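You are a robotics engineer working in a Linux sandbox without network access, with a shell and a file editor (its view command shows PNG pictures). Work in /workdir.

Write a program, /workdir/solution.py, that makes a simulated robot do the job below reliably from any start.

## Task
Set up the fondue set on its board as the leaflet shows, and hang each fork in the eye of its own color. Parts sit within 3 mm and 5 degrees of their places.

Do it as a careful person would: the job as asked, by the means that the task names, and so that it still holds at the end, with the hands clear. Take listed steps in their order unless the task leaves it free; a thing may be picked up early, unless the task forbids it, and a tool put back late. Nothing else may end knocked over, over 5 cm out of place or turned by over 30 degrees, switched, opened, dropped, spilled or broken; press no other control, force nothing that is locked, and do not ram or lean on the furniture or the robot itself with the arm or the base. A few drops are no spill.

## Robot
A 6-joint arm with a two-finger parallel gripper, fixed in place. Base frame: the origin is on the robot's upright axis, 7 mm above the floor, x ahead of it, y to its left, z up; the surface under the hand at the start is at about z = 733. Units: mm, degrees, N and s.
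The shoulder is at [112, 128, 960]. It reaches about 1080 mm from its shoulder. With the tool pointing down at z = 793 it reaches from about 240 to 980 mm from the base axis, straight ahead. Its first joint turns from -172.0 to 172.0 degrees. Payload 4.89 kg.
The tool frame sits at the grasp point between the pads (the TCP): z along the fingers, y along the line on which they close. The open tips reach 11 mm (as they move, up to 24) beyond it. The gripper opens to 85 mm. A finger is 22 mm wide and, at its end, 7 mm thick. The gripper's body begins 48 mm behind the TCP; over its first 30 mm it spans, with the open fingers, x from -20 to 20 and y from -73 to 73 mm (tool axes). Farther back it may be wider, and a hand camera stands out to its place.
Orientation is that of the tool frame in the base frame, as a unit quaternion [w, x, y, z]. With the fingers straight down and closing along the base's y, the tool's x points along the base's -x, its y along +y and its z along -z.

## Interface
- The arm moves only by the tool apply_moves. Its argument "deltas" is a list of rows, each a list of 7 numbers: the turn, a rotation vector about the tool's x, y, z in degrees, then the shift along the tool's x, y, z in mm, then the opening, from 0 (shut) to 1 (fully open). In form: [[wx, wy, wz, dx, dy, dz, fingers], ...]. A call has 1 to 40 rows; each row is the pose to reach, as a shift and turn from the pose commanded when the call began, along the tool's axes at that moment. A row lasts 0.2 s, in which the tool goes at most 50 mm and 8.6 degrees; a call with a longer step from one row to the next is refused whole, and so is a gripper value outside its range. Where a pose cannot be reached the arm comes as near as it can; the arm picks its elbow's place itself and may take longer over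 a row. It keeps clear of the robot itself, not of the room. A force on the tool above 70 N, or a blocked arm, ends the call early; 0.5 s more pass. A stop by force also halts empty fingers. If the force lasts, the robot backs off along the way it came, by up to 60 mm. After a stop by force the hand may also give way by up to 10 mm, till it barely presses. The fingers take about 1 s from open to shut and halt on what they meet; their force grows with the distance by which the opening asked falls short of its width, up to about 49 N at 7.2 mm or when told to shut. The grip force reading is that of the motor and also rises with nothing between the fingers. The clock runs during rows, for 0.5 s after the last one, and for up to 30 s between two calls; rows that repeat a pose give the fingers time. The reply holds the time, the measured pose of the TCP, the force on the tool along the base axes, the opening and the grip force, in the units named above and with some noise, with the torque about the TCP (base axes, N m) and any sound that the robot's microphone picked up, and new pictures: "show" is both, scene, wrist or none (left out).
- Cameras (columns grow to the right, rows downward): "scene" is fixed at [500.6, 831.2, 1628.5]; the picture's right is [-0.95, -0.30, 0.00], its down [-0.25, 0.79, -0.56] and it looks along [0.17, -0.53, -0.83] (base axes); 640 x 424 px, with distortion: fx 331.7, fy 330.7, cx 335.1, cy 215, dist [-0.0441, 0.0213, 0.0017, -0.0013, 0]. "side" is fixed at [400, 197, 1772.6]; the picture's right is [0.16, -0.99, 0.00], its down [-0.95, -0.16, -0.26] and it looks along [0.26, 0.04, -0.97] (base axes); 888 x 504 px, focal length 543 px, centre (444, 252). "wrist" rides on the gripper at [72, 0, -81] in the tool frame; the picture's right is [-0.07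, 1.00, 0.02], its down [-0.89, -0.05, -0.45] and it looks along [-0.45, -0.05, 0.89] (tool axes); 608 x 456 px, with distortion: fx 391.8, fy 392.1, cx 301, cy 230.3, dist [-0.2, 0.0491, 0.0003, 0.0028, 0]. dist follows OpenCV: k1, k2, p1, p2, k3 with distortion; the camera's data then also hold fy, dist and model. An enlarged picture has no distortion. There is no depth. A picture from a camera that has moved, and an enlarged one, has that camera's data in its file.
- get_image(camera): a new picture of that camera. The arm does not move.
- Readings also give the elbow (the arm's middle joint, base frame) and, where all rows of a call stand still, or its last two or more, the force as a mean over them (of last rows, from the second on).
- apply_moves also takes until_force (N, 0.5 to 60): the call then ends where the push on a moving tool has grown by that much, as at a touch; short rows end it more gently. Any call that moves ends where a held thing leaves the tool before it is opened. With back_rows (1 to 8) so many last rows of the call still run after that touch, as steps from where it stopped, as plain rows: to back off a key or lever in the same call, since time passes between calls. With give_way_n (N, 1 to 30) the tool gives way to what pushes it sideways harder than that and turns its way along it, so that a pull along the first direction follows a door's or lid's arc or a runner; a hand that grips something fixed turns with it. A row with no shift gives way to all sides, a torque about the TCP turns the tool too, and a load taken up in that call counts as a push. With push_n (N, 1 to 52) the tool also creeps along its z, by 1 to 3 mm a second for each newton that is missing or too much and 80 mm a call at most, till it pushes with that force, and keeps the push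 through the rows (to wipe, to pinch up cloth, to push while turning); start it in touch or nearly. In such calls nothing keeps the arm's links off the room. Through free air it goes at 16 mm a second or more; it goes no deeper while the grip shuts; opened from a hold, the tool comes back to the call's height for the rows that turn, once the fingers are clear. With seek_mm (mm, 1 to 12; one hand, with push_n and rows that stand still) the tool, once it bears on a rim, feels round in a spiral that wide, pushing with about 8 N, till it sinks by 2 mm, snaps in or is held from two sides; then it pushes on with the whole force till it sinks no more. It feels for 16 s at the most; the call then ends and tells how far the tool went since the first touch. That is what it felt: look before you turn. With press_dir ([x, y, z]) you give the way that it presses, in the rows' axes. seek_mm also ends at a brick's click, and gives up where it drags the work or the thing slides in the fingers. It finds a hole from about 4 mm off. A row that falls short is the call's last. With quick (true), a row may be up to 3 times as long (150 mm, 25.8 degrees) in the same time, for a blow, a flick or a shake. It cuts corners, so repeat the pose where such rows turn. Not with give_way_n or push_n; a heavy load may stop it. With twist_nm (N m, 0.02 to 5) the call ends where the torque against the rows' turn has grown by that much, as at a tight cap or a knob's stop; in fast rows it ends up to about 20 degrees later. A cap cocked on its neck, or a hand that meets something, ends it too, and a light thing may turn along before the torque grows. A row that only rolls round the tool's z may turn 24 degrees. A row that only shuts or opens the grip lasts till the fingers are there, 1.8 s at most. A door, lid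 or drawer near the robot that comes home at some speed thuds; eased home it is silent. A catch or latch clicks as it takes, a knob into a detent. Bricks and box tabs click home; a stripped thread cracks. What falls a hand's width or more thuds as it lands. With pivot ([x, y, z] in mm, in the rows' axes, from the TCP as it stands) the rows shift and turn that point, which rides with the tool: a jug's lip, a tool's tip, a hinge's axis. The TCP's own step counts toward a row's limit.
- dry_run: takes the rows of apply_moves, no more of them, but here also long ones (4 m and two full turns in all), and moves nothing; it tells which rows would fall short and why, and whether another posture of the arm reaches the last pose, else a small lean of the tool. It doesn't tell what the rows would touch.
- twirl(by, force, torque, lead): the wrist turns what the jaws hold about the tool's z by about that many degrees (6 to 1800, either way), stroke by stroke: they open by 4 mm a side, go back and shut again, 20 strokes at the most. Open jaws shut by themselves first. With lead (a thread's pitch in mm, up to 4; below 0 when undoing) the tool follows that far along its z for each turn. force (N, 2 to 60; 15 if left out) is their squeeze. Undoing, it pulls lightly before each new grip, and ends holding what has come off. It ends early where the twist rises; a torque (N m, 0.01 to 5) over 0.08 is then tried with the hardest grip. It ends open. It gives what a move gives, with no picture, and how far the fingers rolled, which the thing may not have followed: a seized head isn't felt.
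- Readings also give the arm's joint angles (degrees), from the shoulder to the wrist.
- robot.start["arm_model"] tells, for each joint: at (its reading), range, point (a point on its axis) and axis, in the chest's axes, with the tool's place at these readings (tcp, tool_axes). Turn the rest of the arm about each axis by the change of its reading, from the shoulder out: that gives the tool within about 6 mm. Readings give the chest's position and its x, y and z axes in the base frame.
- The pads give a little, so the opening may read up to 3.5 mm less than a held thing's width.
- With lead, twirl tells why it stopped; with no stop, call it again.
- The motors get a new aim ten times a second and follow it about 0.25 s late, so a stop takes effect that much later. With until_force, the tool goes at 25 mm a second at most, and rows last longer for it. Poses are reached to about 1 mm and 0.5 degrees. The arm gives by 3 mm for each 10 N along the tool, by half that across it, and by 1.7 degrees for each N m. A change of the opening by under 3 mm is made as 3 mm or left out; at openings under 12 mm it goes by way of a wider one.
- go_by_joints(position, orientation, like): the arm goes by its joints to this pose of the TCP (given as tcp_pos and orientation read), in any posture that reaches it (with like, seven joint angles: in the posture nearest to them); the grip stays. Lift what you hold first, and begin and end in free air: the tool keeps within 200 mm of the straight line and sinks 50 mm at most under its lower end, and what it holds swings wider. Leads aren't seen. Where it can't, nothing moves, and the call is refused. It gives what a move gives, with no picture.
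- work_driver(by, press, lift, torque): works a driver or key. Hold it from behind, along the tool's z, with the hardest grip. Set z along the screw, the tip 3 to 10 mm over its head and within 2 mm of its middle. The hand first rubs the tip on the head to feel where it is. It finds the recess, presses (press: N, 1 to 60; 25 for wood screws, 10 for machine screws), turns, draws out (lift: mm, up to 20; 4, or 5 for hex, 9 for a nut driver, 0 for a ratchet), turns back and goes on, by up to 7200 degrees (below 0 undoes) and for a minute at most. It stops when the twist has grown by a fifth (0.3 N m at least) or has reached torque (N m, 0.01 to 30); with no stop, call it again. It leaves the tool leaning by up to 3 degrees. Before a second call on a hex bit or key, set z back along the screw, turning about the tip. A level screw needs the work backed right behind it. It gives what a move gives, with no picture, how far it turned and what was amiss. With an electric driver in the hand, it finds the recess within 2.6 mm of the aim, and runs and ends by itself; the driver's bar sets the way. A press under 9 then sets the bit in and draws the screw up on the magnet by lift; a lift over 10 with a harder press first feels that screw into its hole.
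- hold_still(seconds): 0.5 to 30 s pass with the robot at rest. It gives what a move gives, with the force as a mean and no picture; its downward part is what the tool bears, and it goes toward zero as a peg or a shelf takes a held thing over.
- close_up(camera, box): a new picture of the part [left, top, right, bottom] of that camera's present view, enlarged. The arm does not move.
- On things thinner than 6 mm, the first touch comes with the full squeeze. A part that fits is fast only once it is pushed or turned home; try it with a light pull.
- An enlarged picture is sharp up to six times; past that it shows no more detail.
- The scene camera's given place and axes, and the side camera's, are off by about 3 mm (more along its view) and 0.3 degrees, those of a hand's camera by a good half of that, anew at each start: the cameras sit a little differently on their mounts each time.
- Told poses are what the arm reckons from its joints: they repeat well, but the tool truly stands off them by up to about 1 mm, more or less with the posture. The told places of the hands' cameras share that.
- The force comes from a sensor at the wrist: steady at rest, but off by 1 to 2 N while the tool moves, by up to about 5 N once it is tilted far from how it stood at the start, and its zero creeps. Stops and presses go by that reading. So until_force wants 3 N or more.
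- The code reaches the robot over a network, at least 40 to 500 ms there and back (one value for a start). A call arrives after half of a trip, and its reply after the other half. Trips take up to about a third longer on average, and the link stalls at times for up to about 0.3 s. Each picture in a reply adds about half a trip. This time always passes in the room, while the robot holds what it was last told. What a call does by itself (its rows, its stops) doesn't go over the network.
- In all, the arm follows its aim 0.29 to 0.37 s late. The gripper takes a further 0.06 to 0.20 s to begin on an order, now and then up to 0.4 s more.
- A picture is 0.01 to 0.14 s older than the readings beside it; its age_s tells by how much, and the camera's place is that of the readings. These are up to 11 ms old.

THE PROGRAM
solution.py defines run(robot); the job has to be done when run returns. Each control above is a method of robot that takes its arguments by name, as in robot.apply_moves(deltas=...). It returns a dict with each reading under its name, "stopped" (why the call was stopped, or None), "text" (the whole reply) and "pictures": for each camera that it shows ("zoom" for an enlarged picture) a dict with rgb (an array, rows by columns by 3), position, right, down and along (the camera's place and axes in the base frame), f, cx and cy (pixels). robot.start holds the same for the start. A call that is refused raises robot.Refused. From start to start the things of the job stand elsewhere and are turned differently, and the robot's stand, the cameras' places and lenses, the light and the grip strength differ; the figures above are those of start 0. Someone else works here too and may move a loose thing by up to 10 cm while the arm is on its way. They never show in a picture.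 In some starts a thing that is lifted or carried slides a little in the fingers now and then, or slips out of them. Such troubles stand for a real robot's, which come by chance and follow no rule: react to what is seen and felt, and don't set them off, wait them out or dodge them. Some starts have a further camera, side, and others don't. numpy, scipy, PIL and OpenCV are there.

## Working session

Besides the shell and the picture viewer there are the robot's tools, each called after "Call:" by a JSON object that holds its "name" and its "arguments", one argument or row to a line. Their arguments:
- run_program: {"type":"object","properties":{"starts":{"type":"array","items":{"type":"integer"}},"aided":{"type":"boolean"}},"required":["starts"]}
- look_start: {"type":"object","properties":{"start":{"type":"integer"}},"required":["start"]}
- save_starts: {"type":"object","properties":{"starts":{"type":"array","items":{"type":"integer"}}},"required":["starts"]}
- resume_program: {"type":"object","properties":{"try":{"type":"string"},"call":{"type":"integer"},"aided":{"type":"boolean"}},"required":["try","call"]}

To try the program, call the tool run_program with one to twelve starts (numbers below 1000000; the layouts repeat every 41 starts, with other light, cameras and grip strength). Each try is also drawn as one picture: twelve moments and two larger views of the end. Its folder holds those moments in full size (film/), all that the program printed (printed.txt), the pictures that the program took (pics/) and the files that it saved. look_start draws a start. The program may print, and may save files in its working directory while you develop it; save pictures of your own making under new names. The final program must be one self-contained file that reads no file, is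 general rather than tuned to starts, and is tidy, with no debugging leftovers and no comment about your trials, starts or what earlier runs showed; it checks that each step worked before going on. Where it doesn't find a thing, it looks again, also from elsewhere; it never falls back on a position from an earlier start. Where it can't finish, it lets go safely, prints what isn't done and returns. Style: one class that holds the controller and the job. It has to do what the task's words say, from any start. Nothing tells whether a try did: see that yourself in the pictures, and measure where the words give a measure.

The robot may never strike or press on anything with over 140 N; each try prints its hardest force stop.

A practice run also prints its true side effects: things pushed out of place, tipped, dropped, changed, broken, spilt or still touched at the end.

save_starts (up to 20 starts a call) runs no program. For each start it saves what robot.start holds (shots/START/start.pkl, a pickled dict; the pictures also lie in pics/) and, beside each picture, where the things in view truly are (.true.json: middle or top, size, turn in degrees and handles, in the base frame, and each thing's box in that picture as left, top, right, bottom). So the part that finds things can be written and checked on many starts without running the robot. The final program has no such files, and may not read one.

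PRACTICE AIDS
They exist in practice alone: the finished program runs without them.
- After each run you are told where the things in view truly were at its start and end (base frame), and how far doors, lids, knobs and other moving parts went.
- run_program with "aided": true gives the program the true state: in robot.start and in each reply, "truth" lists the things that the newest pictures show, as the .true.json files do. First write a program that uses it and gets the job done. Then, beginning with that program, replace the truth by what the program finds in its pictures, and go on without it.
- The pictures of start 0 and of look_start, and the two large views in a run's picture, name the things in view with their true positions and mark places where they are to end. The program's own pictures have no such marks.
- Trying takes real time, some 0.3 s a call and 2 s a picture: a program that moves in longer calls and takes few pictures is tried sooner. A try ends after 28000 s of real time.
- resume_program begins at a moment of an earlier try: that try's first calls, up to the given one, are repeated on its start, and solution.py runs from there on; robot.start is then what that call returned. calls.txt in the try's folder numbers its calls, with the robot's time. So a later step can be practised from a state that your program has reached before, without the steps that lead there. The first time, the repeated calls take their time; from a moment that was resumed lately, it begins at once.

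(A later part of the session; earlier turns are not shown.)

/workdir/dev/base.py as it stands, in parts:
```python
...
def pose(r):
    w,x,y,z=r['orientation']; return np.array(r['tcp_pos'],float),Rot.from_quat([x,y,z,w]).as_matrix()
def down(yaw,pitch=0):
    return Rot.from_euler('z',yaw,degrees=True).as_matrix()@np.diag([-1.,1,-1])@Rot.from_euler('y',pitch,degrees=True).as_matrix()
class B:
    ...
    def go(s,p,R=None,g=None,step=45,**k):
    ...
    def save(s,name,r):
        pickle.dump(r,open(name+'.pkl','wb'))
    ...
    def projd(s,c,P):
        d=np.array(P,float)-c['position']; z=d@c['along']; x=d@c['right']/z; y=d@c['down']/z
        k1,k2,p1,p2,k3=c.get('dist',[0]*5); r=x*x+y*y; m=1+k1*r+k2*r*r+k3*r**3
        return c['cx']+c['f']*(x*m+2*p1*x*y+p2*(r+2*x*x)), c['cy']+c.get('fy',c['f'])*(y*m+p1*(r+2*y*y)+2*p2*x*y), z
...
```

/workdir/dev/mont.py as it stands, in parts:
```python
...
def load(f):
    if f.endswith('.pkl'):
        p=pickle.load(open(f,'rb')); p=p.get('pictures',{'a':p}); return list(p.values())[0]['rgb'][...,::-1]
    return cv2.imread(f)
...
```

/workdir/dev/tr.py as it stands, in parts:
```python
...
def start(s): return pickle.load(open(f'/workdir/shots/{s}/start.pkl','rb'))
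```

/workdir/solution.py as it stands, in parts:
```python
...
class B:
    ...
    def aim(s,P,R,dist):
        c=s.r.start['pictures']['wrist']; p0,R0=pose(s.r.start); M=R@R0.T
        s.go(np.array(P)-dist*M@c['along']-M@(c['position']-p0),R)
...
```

View /workdir/v/a.jpg

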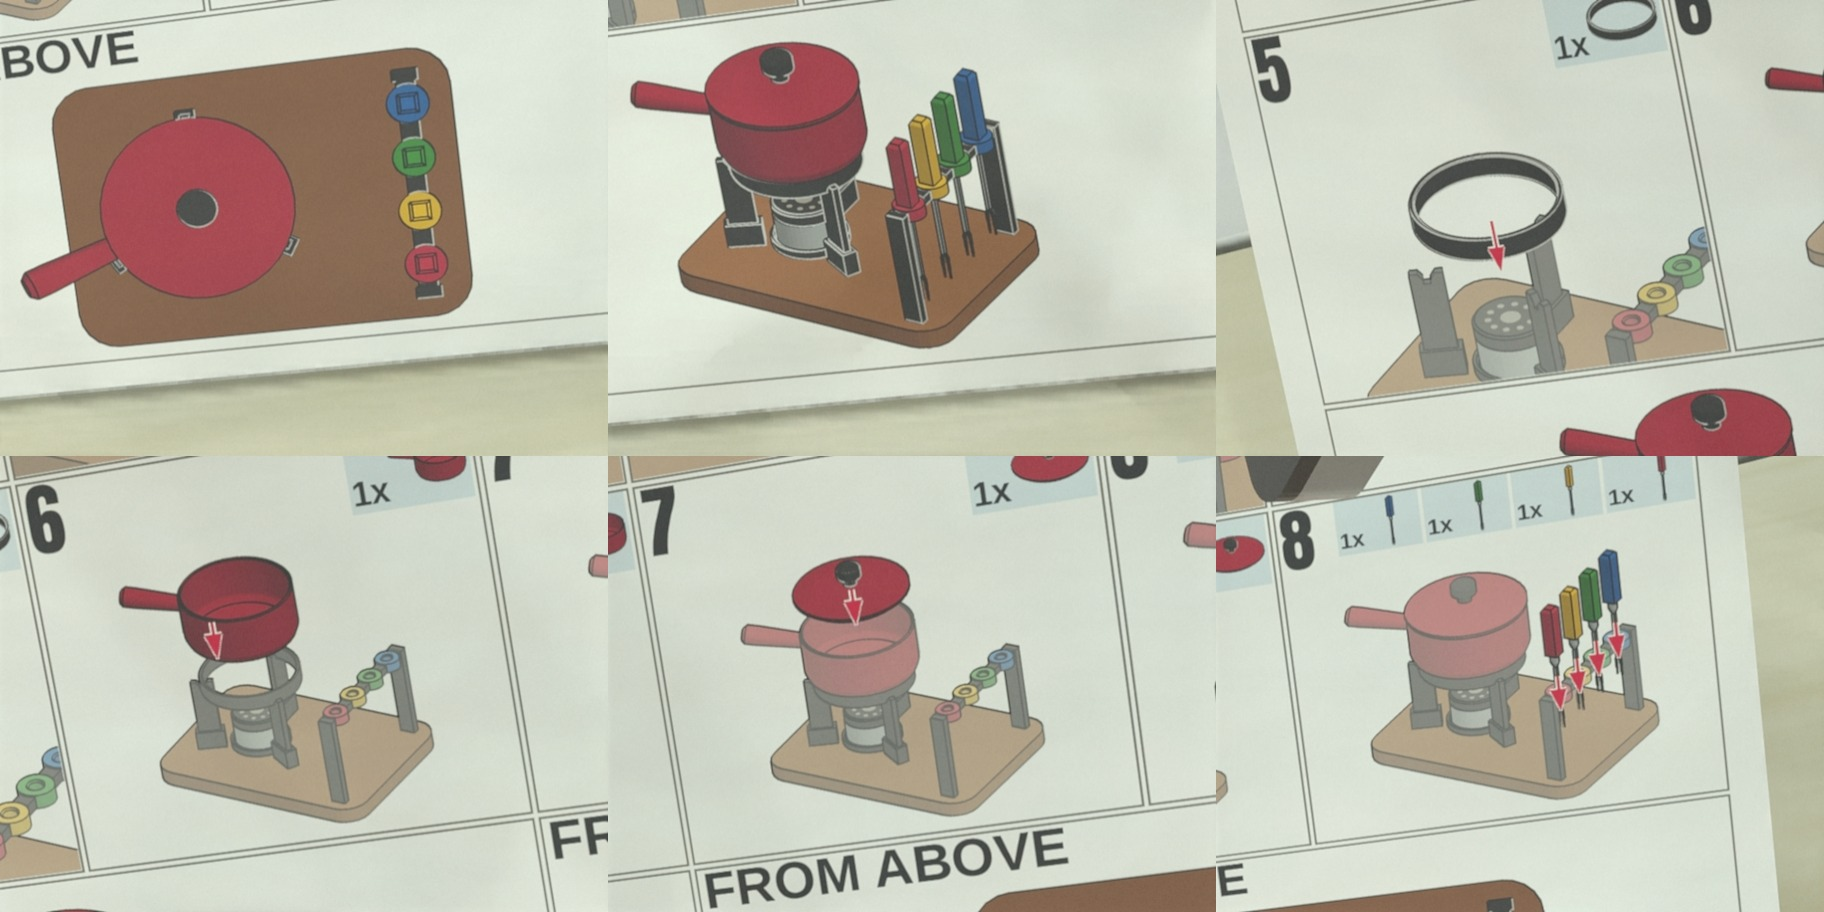

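```bash
cd /workdir; cat > dev/meas.py <<'E'
import pickle,numpy as np,cv2
np.set_printoptions(suppress=True,precision=2,linewidth=200)
def pic(n,d='runs/004_start0'): return list(pickle.load(open(f'{d}/{n}.pkl','rb'))['pictures'].values())[0]
def ray(c,u,v,col=0,row=0):
    h,w=c['rgb'].shape[:2]; u=(u-608*col+.5)*w/608-.5; v=(v-456*row+.5)*h/456-.5; u=w-1-u; v=h-1-v
    d=c['along']+c['right']*(u-c['cx'])/c['f']+c['down']*(v-c['cy'])/c['f']; return c['position'],d/np.linalg.norm(d)
def plane(c,o,a,b,res,W,H):
    X,Y=np.meshgrid((np.arange(W)-W/2)*res,-(np.arange(H)-H/2)*res)
    P=np.array(o)+X[...,None]*a+Y[...,None]*b-c['position']; z=P@c['along']
    return cv2.remap(c['rgb'],(c['cx']+c['f']*(P@c['right'])/z).astype('f4'),(c['cy']+c['f']*(P@c['down'])/z).astype('f4'),cv2.INTER_CUBIC)
def tri(*rs):
    A=sum(np.eye(3)-np.outer(d,d) for p,d in rs); b=sum((np.eye(3)-np.outer(d,d))@p for p,d in rs); return np.linalg.solve(A,b)
def atz(r,z): return r[0]+r[1]*(z-r[0][2])/r[1][2]
if __name__=='__main__':
    c=pic('leaf0'); im=c['rgb'][::-1,::-1].astype(float)
    m=((im[...,0]>im[...,2]*1.25)|(im.sum(2)<330)).astype(np.uint8); m=cv2.morphologyEx(m,cv2.MORPH_CLOSE,np.ones((5,5)))
    n,l,st,ce=cv2.connectedComponentsWithStats(m); cn=max(cv2.findContours((l==l[200,330]).astype(np.uint8),0,1)[0],key=len)[:,0].astype(float)
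    def line(a,b):
        a=np.array(a,float);b=np.array(b,float);t=(b-a)/np.linalg.norm(b-a);s=(cn-a)@t;k=(abs((cn-a)@[-t[1],t[0]])<4)&(s>0)&(s<np.linalg.norm(b-a))
        vx,vy,x,y=cv2.fitLine(cn[k].astype('f4'),cv2.DIST_HUBER,0,.01,.01)[:,0]; return np.cross([x,y,1],[x+vx,y+vy,1])
    L=[line((90,87),(405,48)),line((450,85),(471,275)),line((440,313),(120,346)),line((70,245),(53,125))]
    C=[np.cross(L[i-1],L[i]) for i in range(4)]; C=np.float32([x[:2]/x[2] for x in C])
    M=cv2.getPerspectiveTransform(C,np.float32([[150,30],[900,30],[900,570],[150,570]])); o=cv2.warpPerspective(im,M,(930,600))
    red=(o[...,0]>2.2*o[...,1]); red[:,650:]=0; red=red.astype(np.uint8)
    from scipy import ndimage as N
    red=N.binary_fill_holes(red).astype(np.uint8)
    disc=cv2.morphologyEx(red,cv2.MORPH_OPEN,cv2.getStructuringElement(2,(151,151))); cy,cx=np.argwhere(disc).mean(0); p=np.argwhere(red); p=p[np.hypot(p[:,0]-cy,p[:,1]-cx)>230].mean(0)
    print('pot',(cx-525)/3,(300-cy)/3,np.degrees(np.arctan2(cy-p[0],p[1]-cx)))
    t=cv2.resize(pic('leaf1')['rgb'][::-1,::-1][190:330,280:420],(600,600),interpolation=cv2.INTER_CUBIC)
    cv2.imwrite('v/a.jpg',np.hstack([o,t])[...,::-1]*1.3)
    a,b=pic('sock_top'),pic('sock_side')
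    for p,q in [((785,41),(741,481)),((752,69),(704,500)),((1128,174),(1177,572)),((1133,213),(1193,604)),((850,449),(846,836)),((810,434),(789,825))]: print(tri(ray(a,*p,1,0),ray(b,*q,1,1)))
    a,b=pic('eyes_top'),pic('eyes_side')
    for p,q in [((1612,103),(1647,560)),((1576,194),(1581,621)),((1539,286),(1506,689)),((1503,381),(1420,768))]: print(tri(ray(a,*p,2,0),ray(b,*q,2,1)))
E
python3 dev/meas.py
```

```text
pot -39.94345543494975 -0.17243597588719695 -159.7756473773983
[750.95 308.79 767.01]
[743.51 318.28 767.45]
[708.89 213.22 767.15]
[697.8  212.45 767.08]
[636.27 296.57 766.43]
[640.92 307.31 765.34]
[795.9  375.02 841.92]
[765.01 388.81 841.59]
[733.96 402.68 841.65]
[702.14 416.28 841.84][ WARN:0@0.638] global loadsave.cpp:1063 imwrite_ Unsupported depth image for selected encoder is fallbacked to CV_8U.
```

View /workdir/v/a.jpg

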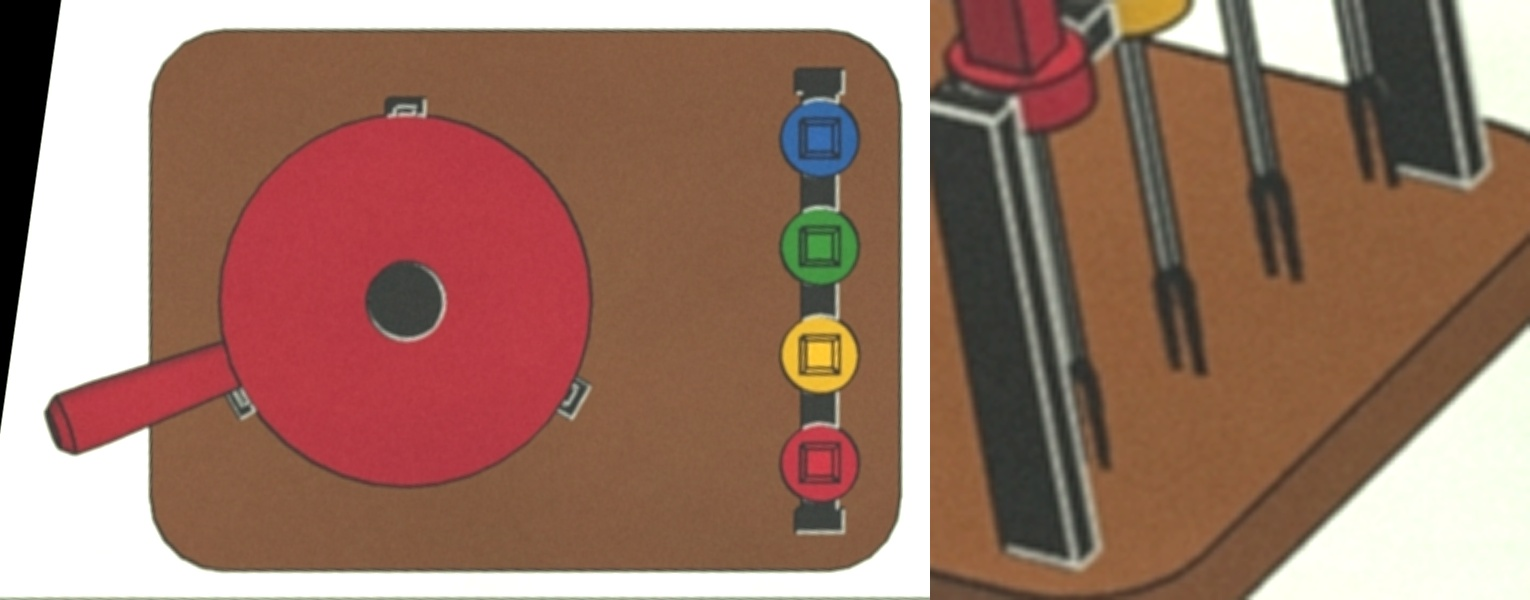

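```bash
cd /workdir; mkdir -p src
cat > dev/build.sh <<'E'
#!/bin/bash
cd /workdir; cat src/[0-8]*.py ${1:-src/9_run.py} > solution.py; python3 -m py_compile solution.py
E
chmod +x dev/build.sh
cat dev/base.py > solution.py; cat >> solution.py <<'E'
def run(robot):
    b=B(robot)
    c=robot.start['pictures']['side']
    P=np.array([560,197,1100.])
    def shot(name,rad,back):
        p,R=pose(b.last); u,v,z=b.projd(c,p-R[:,2]*back); h=rad*c['f']/z
        r=robot.close_up(camera='side',box=[float(x) for x in (u-h*1.76,v-h,u+h*1.76,v+h)]); r['pose']=(p,R); b.save(name,r)
    b.go(P,down(0,-45)); b.go([700,197,1150],down(20,-88)); shot('hx',150,100)
    R0=b.R
    for g in (0.6,0.15,0.0):
        b.go(b.p,g=g); b.go(b.p); shot(f'hx{int(g*100)}',80,30); b.save(f'w{int(g*100)}',robot.get_image(camera='wrist'))
    b.go(b.p,R0@Rot.from_euler('z',90,degrees=True).as_matrix()); shot('hy',150,100)
    b.go([700,100,1050],down(0,-40)); b.go([700,100,950],down(0))
    print('ACC')
    for d in ([0,0,0],[.3,0,0],[.3,0,0],[-.3,0,0],[-.3,0,0],[0,.3,0],[0,.3,0],[0,-.3,0],[0,-.3,0],[0,0,-20],[0,0,-20],[0,0,20],[0,50,0],[0,0,0],[0,-50,0],[0,0,0],[50,0,0],[-50,0,0]):
        b.go(b.p+d); print('ERR',d,(pose(b.last)[0]-b.p).round(2),b.last['orientation'],b.last['contact_force'])
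E
```

```text
(no output)
```

Call:
{"name": "run_program", "arguments": {
  "starts": [0],
  "aided": true
}}

```text
start 0: the program ran to its end; ended at 45 s after 37 calls; force stops 0; side effects: none; picture: runs/005_start0/film.png
truly, at the start (base frame, mm): fondue board middle [712.0, 311.0, 788.0], turned 66.0 degrees; burner cup middle [517.0, 378.0, 746.0], turned -168.0 degrees; burner cover middle [536.0, 231.0, 741.0], turned 95.0 degrees; stand leg middle [742.0, -100.0, 775.0], turned 122.0 degrees; stand leg middle [780.0, -88.0, 775.0], turned 124.0 degrees; stand leg middle [811.0, -66.0, 775.0], turned 124.0 degrees; stand ring middle [871.0, 49.0, 740.0], turned -106.0 degrees; fondue pot middle [566.0, 660.0, 763.0], turned -172.0 degrees; pot lid middle [748.0, 589.0, 751.0], turned 85.0 degrees; green fondue fork middle [621.0, 83.0, 752.0], turned -103.0 degrees; red fondue fork middle [632.0, 143.0, 752.0], turned -95.0 degrees; blue fondue fork middle [600.0, -7.0, 752.0], turned -103.0 degrees; yellow fondue fork middle [607.0, 50.0, 752.0], turned -113.0 degrees; fork rest middle [596.0, 65.0, 742.0], turned -103.0 degrees; leg rack middle [780.0, -88.0, 743.0], turned 34.0 degrees
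truly, at the end (base frame, mm): fondue board middle [712.0, 311.0, 788.0], turned 66.0 degrees; burner cup middle [517.0, 378.0, 746.0], turned -168.0 degrees; burner cover middle [536.0, 231.0, 741.0], turned 95.0 degrees; stand leg middle [742.0, -100.0, 775.0], turned 122.0 degrees; stand leg middle [780.0, -88.0, 775.0], turned 124.0 degrees; stand leg middle [811.0, -66.0, 775.0], turned 124.0 degrees; stand ring middle [871.0, 49.0, 740.0], turned -106.0 degrees; fondue pot middle [566.0, 660.0, 763.0], turned -172.0 degrees; pot lid middle [748.0, 589.0, 751.0], turned 85.0 degrees; green fondue fork middle [621.0, 83.0, 752.0], turned -103.0 degrees; red fondue fork middle [632.0, 143.0, 752.0], turned -95.0 degrees; blue fondue fork middle [600.0, -7.0, 752.0], turned -103.0 degrees; yellow fondue fork middle [607.0, 50.0, 752.0], turned -113.0 degrees; fork rest middle [596.0, 65.0, 742.0], turned -103.0 degrees; leg rack middle [780.0, -88.0, 743.0], turned 34.0 degrees
gap: 0.0; grasp_force: 35.6; joint angles: [1.4, 26.5, 0.0, 88.8, 115.2, 89.9, 1.2]; elbow: [249.8, 11.9, 1340.1]; joints allow a turn about the tool's z of: [170.0, -170.0]; chest position: [0.1, 0.1, 960.1]; chest axes: [[1.0, 0.0, 0.0], [0.0, 1.0, 0.0], [0.0, 0.0, 1.0]]
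ERR [0, 0, 0] [-0.2 -0.1  0. ] [-0.001, -0.001, 1.0, 0.001] [0.5, -0.2, 0.2]
go [700. 100. 930.] time: 41.1; tcp_pos: [699.5, 99.2, 930.1]; orientation: [-0.001, -0.001, 1.0, 0.002]; contact_force: [0.4, 0.2, 0.2]; torque: [-0.03, 0.07, -0.01]; finger_gap: 0.0; grasp_force: 36.4; joint angles: [-3.2, 25.3, 0.0, 90.7, 115.9, 89.8, -3.3]; elbow: [242.1, -2.9, 1344.0]; joints allow a turn about the tool's z of: [170.0, -170.0]; chest position: [0.1, 0.1, 960.1]; chest axes: [[1.0, 0.0, 0.0], [0.0, 1.0, 0.0], [0.0, 0.0, 1.0]]
ERR [0, -50, 0] [-0.5 -0.8  0.1] [-0.001, -0.001, 1.0, 0.002] [0.4, 0.2, 0.2]
go [700. 100. 930.] time: 42.2; tcp_pos: [699.5, 99.3, 930.2]; orientation: [-0.001, -0.001, 1.0, 0.001]; contact_force: [0.5, 0.5, 0.3]; mean force: [0.5, 0.41, 0.32]; torque: [-0.06, 0.08, -0.01]; finger_gap: 0.0; grasp_force: 36.5; joint angles: [-3.1, 25.3, 0.0, 90.7, 115.8, 89.9, -3.2]; elbow: [242.1, -2.9, 1344.0]; joints allow a turn about the tool's z of: [170.0, -170.0]; chest position: [0.1, 0.1, 960.1]; chest axes: [[1.0, 0.0, 0.0], [0.0, 1.0, 0.0], [0.0, 0.0, 1.0]]
ERR [0, 0, 0] [-0.5 -0.7  0.2] [-0.001, -0.001, 1.0, 0.001] [0.5, 0.5, 0.3]
go [750. 100. 930.] time: 43.5; tcp_pos: [749.8, 99.9, 930.0]; orientation: [-0.003, -0.001, 1.0, 0.0]; contact_force: [0.2, -0.2, 0.0]; torque: [0.03, 0.01, -0.02]; finger_gap: 0.0; grasp_force: 35.8; joint angles: [-2.9, 31.6, 0.0, 80.8, 112.2, 90.0, -3.0]; elbow: [283.0, -4.0, 1321.7]; joints allow a turn about the tool's z of: [170.0, -170.0]; chest position: [0.2, 0.1, 960.1]; chest axes: [[1.0, 0.0, -0.0001], [0.0, 1.0, 0.0], [0.0001, 0.0, 1.0]]
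ERR [50, 0, 0] [-0.2 -0.1  0. ] [-0.003, -0.001, 1.0, 0.0] [0.2, -0.2, 0.0]
go [700. 100. 930.] time: 45.0; tcp_pos: [700.1, 99.7, 930.1]; orientation: [-0.001, -0.001, 1.0, 0.001]; contact_force: [1.1, -0.3, 0.1]; torque: [0.04, 0.14, -0.02]; finger_gap: 0.0; grasp_force: 36.2; joint angles: [-3.1, 25.3, 0.0, 90.7, 115.9, 89.9, -3.2]; elbow: [242.0, -3.0, 1344.1]; joints allow a turn about the tool's z of: [170.0, -170.0]; chest position: [0.1, 0.1, 960.1]; chest axes: [[1.0, 0.0, 0.0], [0.0, 1.0, 0.0], [0.0, 0.0, 1.0]]
ERR [-50, 0, 0] [ 0.1 -0.3  0.1] [-0.001, -0.001, 1.0, 0.001] [1.1, -0.3, 0.1]
```

```bash
cd /workdir; grep ERR runs/005_start0/printed.txt; cat > dev/m2.py <<'E'
from meas import *
D='runs/005_start0'
def grid(n,res,W,H,back,ax,step):
    r=pickle.load(open(f'{D}/{n}.pkl','rb')); p,R=r['pose']; c=r['pictures']['zoom']
    o=plane(c,p-R[:,2]*back,R[:,2],R[:,ax],res,W,H); o=(255*(o/255)**.55).astype(np.uint8)
    for z in range(-400,100,step):
        u=int((z+back)/res+W/2); cv2.line(o,(u,0),(u,H),(255,0,0) if z==0 else (255,255,0),1); cv2.putText(o,str(z),(u+2,12),0,.4,(255,0,0))
    for y in range(-200,200,step):
        v=int(H/2-y/res); cv2.line(o,(0,v),(W,v),(255,0,0) if y==0 else (255,255,0),1); cv2.putText(o,str(y),(2,v-2),0,.4,(255,0,0))
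    return o
a=np.hstack([grid('hx',.42,900,520,150,1,20),grid('hy',.5,900,520,150,0,20)])
b=np.hstack([grid('hx60',.3,600,450,40,1,20),grid('hx15',.3,600,450,40,1,20),cv2.resize(pic('w15',D)['rgb'],(600,450))])
cv2.imwrite('v/a.jpg',np.vstack([a,b])[...,::-1],[1,92])
E
python3 dev/m2.py; grep -o 'finger_gap: [0-9.]*' runs/005_start0/printed.txt | head -9
```

```text
ERR [0, 0, 0] [-0.1 -0.6 -0.2] [-0.002, -0.001, 1.0, 0.001] [1.2, 0.1, 0.4]
ERR [0.3, 0, 0] [-0.3 -0.6 -0.2] [-0.001, -0.001, 1.0, 0.001] [0.8, 0.2, 0.5]
ERR [0.3, 0, 0] [ 0.4 -0.4 -0.1] [-0.002, -0.001, 1.0, 0.001] [1.2, 0.1, 0.0]
ERR [-0.3, 0, 0] [ 0.7 -0.4 -0.1] [-0.001, -0.001, 1.0, 0.001] [1.0, 0.0, -0.1]
ERR [-0.3, 0, 0] [-0.1 -0.3 -0.2] [-0.001, -0.001, 1.0, 0.001] [1.2, 0.0, -0.4]
ERR [0, 0.3, 0] [-0.1 -0.6 -0.2] [-0.001, -0.001, 1.0, 0.001] [1.0, 0.0, -0.2]
ERR [0, 0.3, 0] [-0.5  0.  -0.2] [-0.001, -0.001, 1.0, 0.001] [0.8, 0.0, 0.1]
ERR [0, -0.3, 0] [-0.5  0.3 -0.2] [-0.001, -0.001, 1.0, 0.001] [0.7, -0.1, 0.1]
ERR [0, -0.3, 0] [ 0.  -0.5 -0.1] [-0.001, -0.001, 1.0, 0.001] [0.3, -0.5, 0.4]
ERR [0, 0, -20] [ 0.1 -0.5  0.5] [-0.002, -0.001, 1.0, 0.001] [1.2, -0.1, -0.3]
ERR [0, 0, -20] [ 0.1 -0.3 -0.4] [-0.002, -0.001, 1.0, 0.001] [0.4, -0.1, 0.0]
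ERR [0, 0, 20] [ 0.1 -0.5 -0.4] [-0.001, -0.001, 1.0, 0.001] [0.5, 0.1, 0.0]
ERR [0, 50, 0] [-0.2 -0.1  0.1] [-0.002, -0.001, 1.0, 0.0] [0.8, 0.3, 0.0]
ERR [0, 0, 0] [-0.2 -0.1  0. ] [-0.001, -0.001, 1.0, 0.001] [0.5, -0.2, 0.2]
ERR [0, -50, 0] [-0.5 -0.8  0.1] [-0.001, -0.001, 1.0, 0.002] [0.4, 0.2, 0.2]
ERR [0, 0, 0] [-0.5 -0.7  0.2] [-0.001, -0.001, 1.0, 0.001] [0.5, 0.5, 0.3]
ERR [50, 0, 0] [-0.2 -0.1  0. ] [-0.003, -0.001, 1.0, 0.0] [0.2, -0.2, 0.0]
ERR [-50, 0, 0] [ 0.1 -0.3  0.1] [-0.001, -0.001, 1.0, 0.001] [1.1, -0.3, 0.1]
finger_gap: 85.1
finger_gap: 85.1
finger_gap: 51.2
finger_gap: 51.2
finger_gap: 12.5
finger_gap: 12.5
finger_gap: 0.0
finger_gap: 0.0
finger_gap: 0.0
```

View /workdir/v/a.jpg

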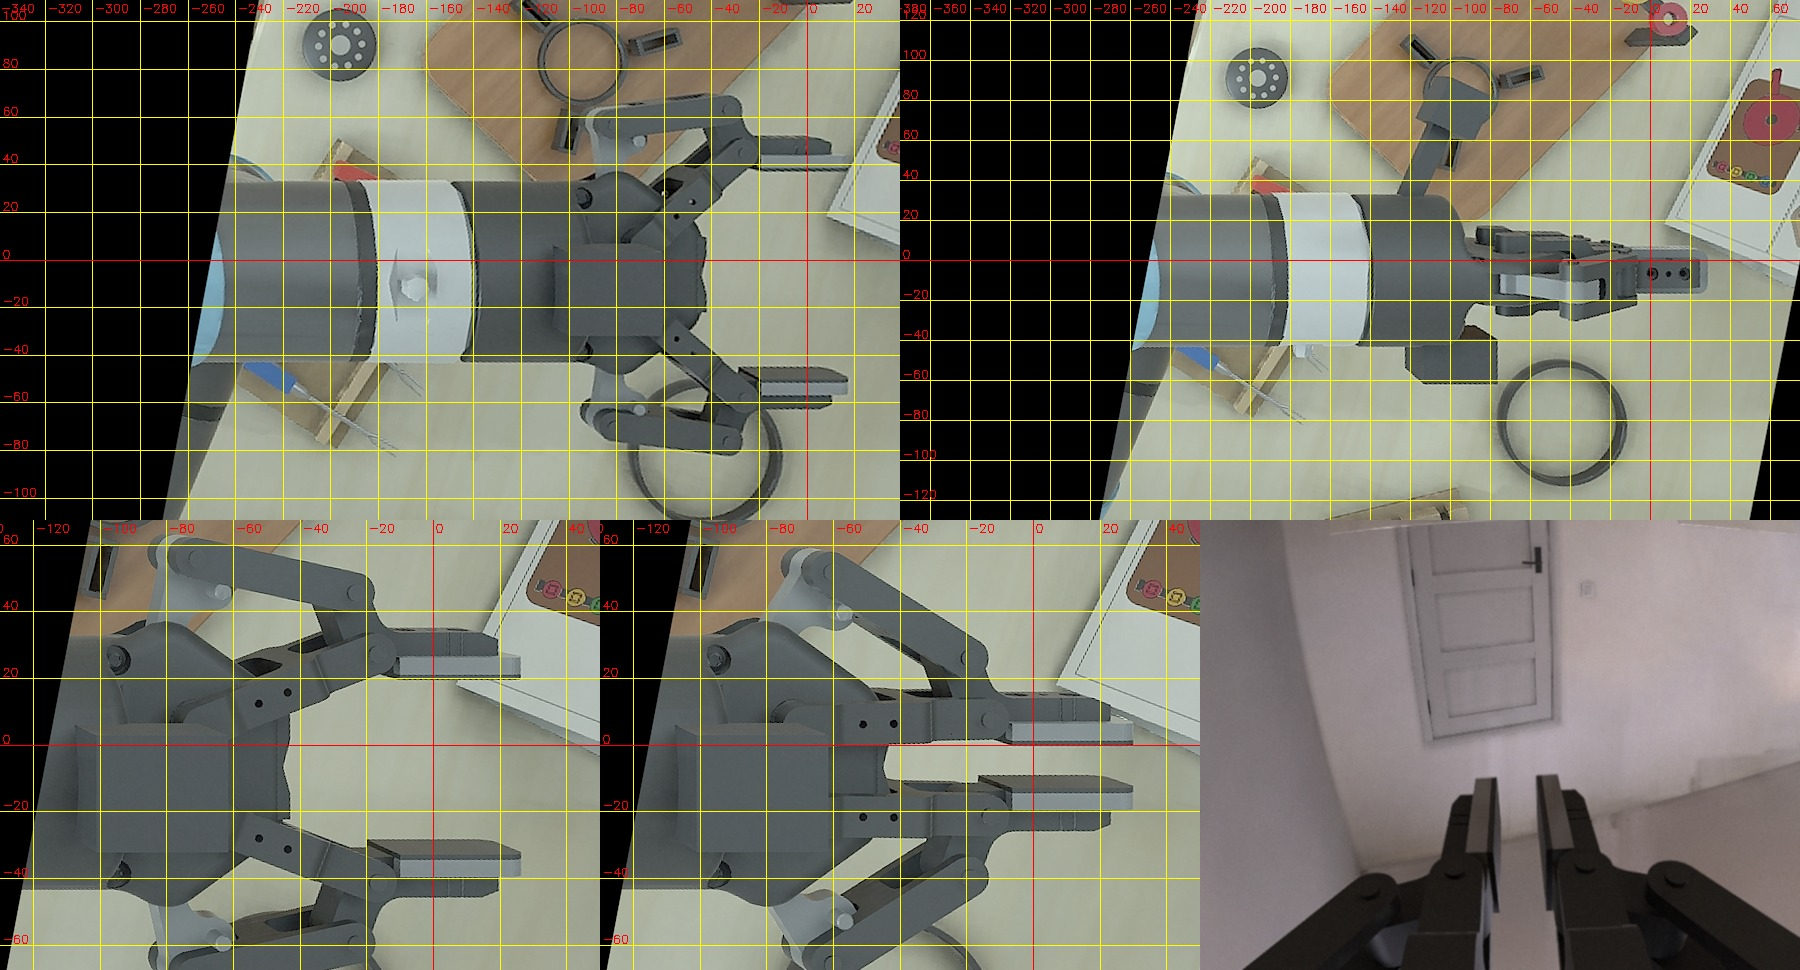

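```bash
cd /workdir
cat > src/0_head.py <<'E'
"""Sets up the fondue set on its board and hangs each fork in the eye of its colour.

Poses are 4 x 4 matrices in the base frame (mm). The shapes of the parts are given at their
nominal size; the size of the set at hand is measured on the board.
"""
import itertools
from types import SimpleNamespace as Record

import cv2
import numpy as np
from scipy import ndimage
from scipy.spatial.transform import Rotation

X, Y, Z = np.eye(3)


class FondueJob:
    """The arm's controller, the search for the parts in pictures, and the job itself."""

    FULL_GAP = 85.0

    # ------------------------------------------------------------------ poses

    @staticmethod
    def pose(position=(0, 0, 0), *turns):
        """The pose at a position, turned by rotation vectors (degrees) about its own axes."""
        result = np.eye(4)
        result[:3, 3] = position
        for turn in turns:
            result[:3, :3] = result[:3, :3] @ cv2.Rodrigues(np.radians(turn, dtype=float))[0]
        return result

    @classmethod
    def turn(cls, *turns):
        return cls.pose((0, 0, 0), *turns)

    @staticmethod
    def shifted(pose, shift):
        result = pose.copy()
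        result[:3, 3] += shift
        return result

    @staticmethod
    def inverse(pose):
        return np.linalg.inv(pose)

    @staticmethod
    def apply(pose, points):
        return np.asarray(points, float) @ pose[:3, :3].T + pose[:3, 3]

    @classmethod
    def step(cls, start, end):
        """The turn (degrees) and the shift from one pose to another, in the first one's axes."""
        change = cls.inverse(start) @ end
        return Rotation.from_matrix(change[:3, :3]).as_rotvec(degrees=True), change[:3, 3]

    @classmethod
    def between(cls, start, end, share):
        turn, shift = cls.step(start, end)
        return start @ cls.pose(shift * share, turn * share)

    @staticmethod
    def heading(vector):
        return np.degrees(np.arctan2(vector[1], vector[0]))

    @staticmethod
    def direction(degrees):
        angle = np.radians(degrees)
        return np.stack([np.cos(angle), np.sin(angle), np.zeros_like(angle)], -1)

    @staticmethod
    def wrapped(angle, period=360):
        return (angle + period / 2) % period - period / 2

    @staticmethod
    def angle(a, b):
        return np.degrees(np.arccos(np.clip(np.dot(a, b), -1, 1)))

E
cat > src/1_arm.py <<'E'
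    # ------------------------------------------------------------------ arm

    def read_arm(self, start):
        """Takes the lengths of the links and the joints' ranges from the arm's model."""
        model = start["arm_model"]
        point, across = np.array(model["point"]), np.array(model["axis"][1])
        tcp, along = np.array(model["tcp"]), np.array(model["axis"][6])
        hand = (tcp - point[5]) @ along
        wrist = tcp - hand * along
        links = [point[3] - point[1], point[4] - point[3], wrist - point[4]]
        upper, fore, offset = (np.linalg.norm(np.cross(link, across)) for link in links)
        return Record(base=point[0] + start["chest position"], upper=upper, fore=fore,
                      offset=offset, hand=hand, aside=(wrist - point[0]) @ across,
                      limits=np.delete(np.array(model["range"]), 2, 0))

    def joints(self, pose, bend=12):
        """The joint angles for a pose of the tool, elbow up, or None if it is out of reach."""
        arm, along = self.arm, pose[:3, 2]
        wrist = pose[:3, 3] - arm.hand * along - arm.base
        radius = np.hypot(*wrist[:2])
        if radius < 2 * arm.aside:
            return None
        swing = self.heading(wrist) - np.degrees(np.arcsin(arm.aside / radius))
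        ahead, across = self.direction(swing), self.direction(swing + 90)
        pitch = np.arctan2(along @ ahead, -along[2])
        axis = -np.cos(pitch) * ahead - np.sin(pitch) * Z
        out, up = wrist @ ahead - arm.offset * np.cos(pitch), wrist[2] + arm.offset * axis[2]
        cosine = (out ** 2 + up ** 2 - arm.upper ** 2 - arm.fore ** 2) / (2 * arm.upper * arm.fore)
        if not -0.9 < cosine < np.cos(np.radians(bend)):
            return None
        elbow = np.arccos(cosine)
        lean = np.arctan2(out, up) - np.arctan2(arm.fore * np.sin(elbow),
                                                arm.upper + arm.fore * cosine)
        roll = np.arctan2(-axis @ pose[:3, 1], axis @ pose[:3, 0])
        angles = np.array([swing, *np.degrees([lean, elbow, lean + elbow + pitch]),
                           self.angle(across, along), np.degrees(roll)])
        inside = np.all(angles > arm.limits[:, 0] + 1) and np.all(angles < arm.limits[:, 1] - 1)
        return angles if inside and 18 < angles[4] < 162 else None

    def skeleton(self, angles):
        """The tool's pose at these joint angles, and the arm's corners from shoulder to wrist."""
        arm = self.arm
        swing, lean, elbow, pitch, yaw, roll = angles
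        frame = self.pose(arm.base, swing * Z, lean * Y)
        corners = list(self.apply(frame, [arm.aside * Y, arm.aside * Y + arm.upper * Z]))
        for link in (self.pose(arm.upper * Z, elbow * Y), self.pose(arm.fore * Z, -pitch * Y),
                     self.pose(arm.aside * Y), self.pose(arm.offset * X, (90 - yaw) * X)):
            frame = frame @ link
            corners.append(frame[:3, 3])
        return frame @ self.pose(-arm.hand * Z, 180 * Y, roll * Z), np.array(corners)

    def bearing(self, point):
        """The direction in which a point lies from the arm's upright axis."""
        return self.heading(point - self.arm.base)

    def hand_pose(self, position, heading, tilt=0):
        """Fingers down and swung by tilt towards the heading, with the camera trailing."""
        return self.pose(position, heading * Z, (180 - tilt) * Y)

    def drawn_in(self, pose):
        """The pose, moved towards the arm's middle range as far as it takes to reach it."""
        outward = self.direction(self.bearing(pose[:3, 3] - self.arm.hand * pose[:3, 2]))
        far = np.hypot(*(pose[:3, 3] - self.arm.base)[:2]) > 600
        for distance in range(0, 200, 5):
            nearer = self.shifted(pose, outward * (-distance if far else distance))
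            if self.joints(nearer, bend=8) is not None:
                return nearer
        return None

    def note(self, reply):
        """Keeps the readings of a reply."""
        w, x, y, z = reply["orientation"]
        self.tool = self.pose(reply["tcp_pos"])
        self.tool[:3, :3] = Rotation.from_quat([x, y, z, w]).as_matrix()
        self.angles = np.delete(np.array(reply["joint angles"], float), 2)
        self.force = np.array(reply.get("mean force", reply["contact_force"]), float)
        self.gap = reply["finger_gap"]

    def follow(self, poses, **options):
        """Leads the tool through the poses; returns why it was stopped, or None."""
        for first in range(0, len(poses), 40):
            batch = poses[first:first + 40]
            rows = [np.r_[(*self.step(self.aim, pose), self.opening / self.FULL_GAP)].tolist()
                    for pose in batch]
            reply = self.robot.apply_moves(deltas=rows, **options)
            self.note(reply)
            turn, shift = self.step(batch[-1], self.tool)
            astray = np.linalg.norm(shift) > 8 or np.linalg.norm(turn) > 3
            if reply["stopped"] or astray:
                self.aim = self.tool.copy()
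                return reply["stopped"] or "the arm fell short"
            free = np.linalg.norm(self.force) < 6
            self.aim = self.between(batch[-1], self.tool, 0.3 if free else 0)
        return None

    def line(self, goal, pace=30.0, **options):
        """Moves straight to a pose, by at most pace mm a row."""
        turn, shift = self.step(self.aim, goal)
        count = int(max(np.linalg.norm(shift) / pace, np.linalg.norm(turn) / 7)) + 1
        return self.follow([self.between(self.aim, goal, (i + 1) / count) for i in range(count)],
                           **options)

    def settle(self, goal, within=0.35):
        """Moves to a pose close by and corrects what the arm's friction leaves over."""
        for _ in range(4):
            self.line(goal, pace=8)
            if np.linalg.norm((self.tool - goal)[:2, 3]) < within:
                break

    def set_fingers(self, gap):
        rows = 3 + int(abs(self.gap - gap) / 17)
        self.opening = float(np.clip(gap, 0, self.FULL_GAP))
        self.follow([self.aim] * rows)

    @staticmethod
    def tip_reach(gap):
        """How far the finger tips stand out beyond the TCP at an opening."""
        return np.sqrt(57.2 ** 2 - (gap / 2 - 5) ** 2) - 32.5

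E
cat > src/2_cam.py <<'E'
    # ------------------------------------------------------------------ cameras

    @staticmethod
    def camera_pose(picture):
        result = np.eye(4)
        axes = np.array([picture[key] for key in ("right", "down", "along")], float)
        result[:3, :3] = Rotation.from_matrix(axes.T).as_matrix()
        result[:3, 3] = picture["position"]
        return result

    @staticmethod
    def lens(picture):
        return np.array([[picture["f"], 0, picture["cx"]],
                         [0, picture.get("fy", picture["f"]), picture["cy"]], [0, 0, 1.0]])

    def view_of(self, camera, picture):
        """A picture freed of distortion, with its camera and the pixels that the robot hides."""
        rgb, lens = np.ascontiguousarray(picture["rgb"], np.uint8), self.lens(picture)
        usable = np.ones(rgb.shape[:2], np.uint8)
        if picture.get("dist") is not None:
            maps = cv2.initUndistortRectifyMap(lens, np.array(picture["dist"], float), None, lens,
                                               rgb.shape[1::-1], cv2.CV_32FC1)
            rgb = cv2.remap(rgb, *maps, cv2.INTER_CUBIC)
            usable = cv2.remap(usable, *maps, cv2.INTER_NEAREST)
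        told = self.camera_pose(picture)
        tool = told @ self.inverse(self.mount) if camera == "wrist" else self.tool
        view = Record(camera=camera, rgb=rgb, lens=lens, told=told, tool=tool, usable=usable,
                      pose=told @ self.trim[camera], maps={})
        self.mask_robot(view)
        return view

    def picture(self, camera="wrist"):
        return self.view_of(camera, self.robot.get_image(camera=camera)["pictures"][camera])

    def close_up(self, points, margin, camera="wrist"):
        """An enlarged view that holds the points and a margin (mm) around them."""
        picture = self.robot.start["pictures"][camera]
        place = self.tool @ self.mount if camera == "wrist" else self.camera_pose(picture)
        local = self.apply(self.inverse(place @ self.trim[camera]), np.reshape(points, (-1, 3)))
        depth = np.maximum(local[:, 2:], 20)
        rays = np.c_[np.clip(local[:, :2] / depth, -1.1, 1.1), np.ones(len(local))]
        pixels = cv2.projectPoints(rays, np.zeros(3), np.zeros(3), self.lens(picture),
                                   np.array(picture.get("dist", np.zeros(5)), float))[0][:, 0]
        size = np.array(picture["rgb"].shape[1::-1], float)
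        border = margin * picture["f"] / depth
        low = np.clip((pixels - border).min(0), 0, size)
        high = np.clip((pixels + border).max(0), 0, size)
        half = size / 2 * np.clip(np.max((high - low) / size), 1 / 6, 1)
        if half[0] > 0.43 * size[0]:
            return self.picture(camera)
        middle = np.clip((low + high) / 2, half, size - half)
        reply = self.robot.close_up(camera=camera, box=np.r_[middle - half, middle + half].tolist())
        return self.view_of(camera, reply["pictures"]["zoom"])

    @staticmethod
    def project(view, points, pose=None):
        pose = view.pose if pose is None else pose
        local = (np.asarray(points, float) - pose[:3, 3]) @ pose[:3, :3]
        flat = local[..., :2] / np.maximum(local[..., 2:], 5)
        return flat * view.lens[[0, 1], [0, 1]] + view.lens[:2, 2]

    @staticmethod
    def on_level(view, pixels, height):
        """Where the rays through these pixels meet a level plane."""
        flat = (np.asarray(pixels, float) - view.lens[:2, 2]) / view.lens[[0, 1], [0, 1]]
        rays = flat @ view.pose[:3, :2].T + view.pose[:3, 2]
        return view.pose[:3, 3] + rays * (height - view.pose[2, 3]) / np.minimum(rays[..., 2:], -.05)

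    @staticmethod
    def pixel_size(view, point):
        return abs((point - view.pose[:3, 3]) @ view.pose[:3, 2]) / view.lens[0, 0]

    @staticmethod
    def sample(image, pixels):
        """The image's values at the pixels, and zero outside it."""
        flat = np.asarray(pixels, np.float32).reshape(-1, 2)
        grid = np.resize(flat, (len(flat) // 512 + 1, 512, 2))
        values = cv2.remap(image, grid, None, cv2.INTER_LINEAR).reshape(-1, *image.shape[2:])
        return values[:len(flat)].reshape(np.shape(pixels)[:-1] + image.shape[2:])

    @staticmethod
    def box_corners(*spans):
        return np.array(list(itertools.product(*spans)), float)

    def finger_blocks(self, gap):
        """Convex blocks round the pads, fingers, links and palm, as corners in the tool's frame."""
        tip, inner = self.tip_reach(gap), gap / 2
        knuckle = self.box_corners((-19, 19), (inner, inner + 32), (tip - 56, tip - 42))
        blocks = [self.box_corners((-11, 11), (inner, inner + 7.5), (tip - 38, tip)),
                  self.box_corners((-8, 8), (inner + 7, inner + 15), (tip - 38, tip - 6.5)),
                  self.box_corners((-19, 19), (inner, inner + 15), (tip - 56, tip - 37)),
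                  np.r_[knuckle, self.box_corners((-19, 19), (6, 68), (-70,))]]
        palm = self.box_corners((-19, 19), (-30, 30), (-70, -48))
        return [block * (1, side, 1) for block in blocks for side in (1, -1)] + [palm]

    def mask_robot(self, view):
        blocks = [self.apply(view.tool, block) for block in self.finger_blocks(self.gap)]
        hidden = np.zeros_like(view.usable)
        for block in blocks:
            hull = cv2.convexHull(self.project(view, block).round().astype(np.int32))
            cv2.fillConvexPoly(hidden, hull, 1)
            cv2.polylines(hidden, [hull], True, 1,
                          int(min(3 / self.pixel_size(view, view.tool[:3, 3]), 80)) + 2)
        if view.camera != "wrist":
            chain = np.r_[self.skeleton(self.angles)[1],
                          self.apply(view.tool, [-105 * Z, self.mount[:3, 3] - 15 * Z])]
            for a, b, radius in zip(chain, chain[1:], (75, 75, 60, 62, 62, 48, 30)):
                for point in np.linspace(a, b, 12):
                    if (point - view.pose[:3, 3]) @ view.pose[:3, 2] > 100:
                        cv2.circle(hidden, self.project(view, point).astype(int).tolist(),
                                   int(radius / self.pixel_size(view, point)), 1, -1)
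        view.usable[hidden > 0] = 0

    def viewpoint(self, target, swing=0, height=270, slant=14):
        """A pose, so high over the table, from which the hand's camera sees the target."""
        heading = self.bearing(target) + swing
        for tilt in range(0, 50, 5):
            pose = self.hand_pose((0, 0, self.table + height), heading, tilt)
            eye = self.apply(pose, self.mount[:3, 3])
            back = (eye[2] - target[2]) * np.tan(np.radians(tilt + slant))
            pose[:2, 3] = (target - back * self.direction(heading) - eye)[:2]
            if self.joints(pose, bend=25) is not None:
                return pose
        if abs(swing) > 10:
            return self.viewpoint(target, swing * 0.7, height, slant)
        spot = self.arm.base + 600 * self.direction(heading)
        return self.hand_pose((*spot[:2], self.table + height), heading)

E
cat > dev/collect_tail.py <<'E'
    def __init__(self, robot):
        self.robot = robot
        self.arm = self.read_arm(robot.start)
        self.note(robot.start)
        self.aim, self.opening = self.tool.copy(), self.FULL_GAP
        self.mount = self.inverse(self.tool) @ self.camera_pose(robot.start["pictures"]["wrist"])
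        self.trim = {camera: np.eye(4) for camera in robot.start["pictures"]}
import pickle
class Dev(FondueJob):
    def view_of(s,camera,picture):
        p=dict(picture); p['rgb']=cv2.imencode('.png',picture['rgb'])[1]
        s.log.append(dict(tag=s.tag,camera=camera,picture=p,tool=s.tool,gap=s.gap,angles=s.angles))
        return super().view_of(camera,picture)
    def go(s,goal):
        a=s.joints(s.aim); b=s.joints(goal)
        n=int(max(np.abs(a-b).max()/4,np.linalg.norm((goal-s.aim)[:3,3])/35))+1
        why=s.follow([s.skeleton(a+(b-a)*(i+1)/n)[0] for i in range(n)])
        if why or np.abs(b-s.angles).max()>1: print('go',why,(b-s.angles).round(1))
def run(robot):
    s=Dev(robot); s.log=[]; T={}
    class R:
        start=robot.start
        def __getattr__(_,n):
            def f(**k):
                r=getattr(robot,n)(**k)
                for t in r.get('truth') or []: T[t['name']+str(t['centre'])]=t
                return r
            return f
    s.robot=R()
    for t in robot.start['truth']: T[t['name']+str(t['centre'])]=t
    get=lambda n:[t for t in T.values() if n in t['name']]
    b=get('board')[0]; s.table=b['foot_top_z'][0]; c=np.array(b['centre']); c[2]=s.table
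    B=s.pose(c,b['yaw']*Z)
    s.line(s.shifted(s.aim,Z*max(0,s.table+300-s.aim[2,3])))
    feat=s.apply(B,np.r_[s.box_corners((-95,20),(-40,65),(14,36)),s.box_corners((82,108),(-70,70),(110,))])
    for sw in (0,-70,70):
        s.go(s.viewpoint(c+50*Z,sw,slant=20)); s.tag='board'; s.close_up(feat,10)
    for cam in('scene','side'):
        s.tag='board'; s.close_up(feat,20,cam)
    side=s.direction(s.bearing(c)+90)
    for d in(-280,0,280):
        s.go(s.viewpoint(c+d*side,0,420,slant=22)); s.tag='survey'; s.picture()
    for n in ('fondue pot','pot lid','burner cup','burner cover','fondue fork','stand ring','stand leg'):
        P=np.array([t['centre'] for t in get(n)])
        for sw in ((0,50) if n in('stand leg','fondue pot') else (0,)):
            s.go(s.viewpoint(P.mean(0),sw)); s.tag=n; s.close_up(P,{'fondue pot':110,'stand leg':55}.get(n,80))
    pickle.dump(dict(log=s.log,truth=list(T.values())),open('data.pkl','wb'))
E
dev/build.sh dev/collect_tail.py; python3 - <<'E'
import sys; sys.path[:0]=['/workdir','/workdir/dev']
from solution import *; from tr import *
np.set_printoptions(suppress=True,precision=2)
s=FondueJob(Record(start=start(0))); print(s.arm.__dict__); print(s.joints(s.tool),s.angles); print(s.skeleton(s.angles))
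s.note({'tcp_pos':[449.6,117.1,942.8],'orientation':[0.116,-0.498,0.857,0.067],'joint angles':[-12.0,-13.0,0.0,134.8,126.5,75.3,-71.7],'contact_force':[0,0,0],'finger_gap':85})
print(s.joints(s.tool),s.angles,s.step(s.tool,s.skeleton(s.angles)[0]))
E
```

```text
{'base': array([ 60.1,   0.1, 960.1]), 'upper': np.float64(424.96856195810636), 'fore': np.float64(391.97939870133393), 'offset': np.float64(99.95371452447996), 'hand': np.float64(242.03533), 'aside': np.float64(134.0533664154189), 'limits': array([[-170.,  170.],
       [ -95.,  112.],
       [   2.,  164.],
       [ -66.,  273.],
       [-170.,  170.],
       [-175.,  175.]])}
[-22.12   1.63 113.14 114.77  90.   -22.12] [-22.1   1.7 113.1 114.8  90.  -22.1]
(array([[ -1.  ,   0.  ,   0.  , 544.51],
       [ -0.  ,   1.  ,  -0.  , -51.92],
       [ -0.  ,  -0.  ,  -1.  , 978.43],
       [  0.  ,   0.  ,   0.  ,   1.  ]]), array([[ 110.53,  124.3 ,  960.1 ],
       [ 122.22,  119.56, 1384.88],
       [  71.78,   -4.64, 1384.88],
       [ 401.47, -138.52, 1220.46],
       [ 451.9 ,  -14.31, 1220.46],
       [ 544.51,  -51.92, 1220.46]]))
[-11.96 -13.02 134.8  126.6   75.37 -71.67] [-12.  -13.  134.8 126.5  75.3 -71.7] (array([-0.13, -0.02,  0.03]), array([0.13, 0.32, 0.29]))
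```

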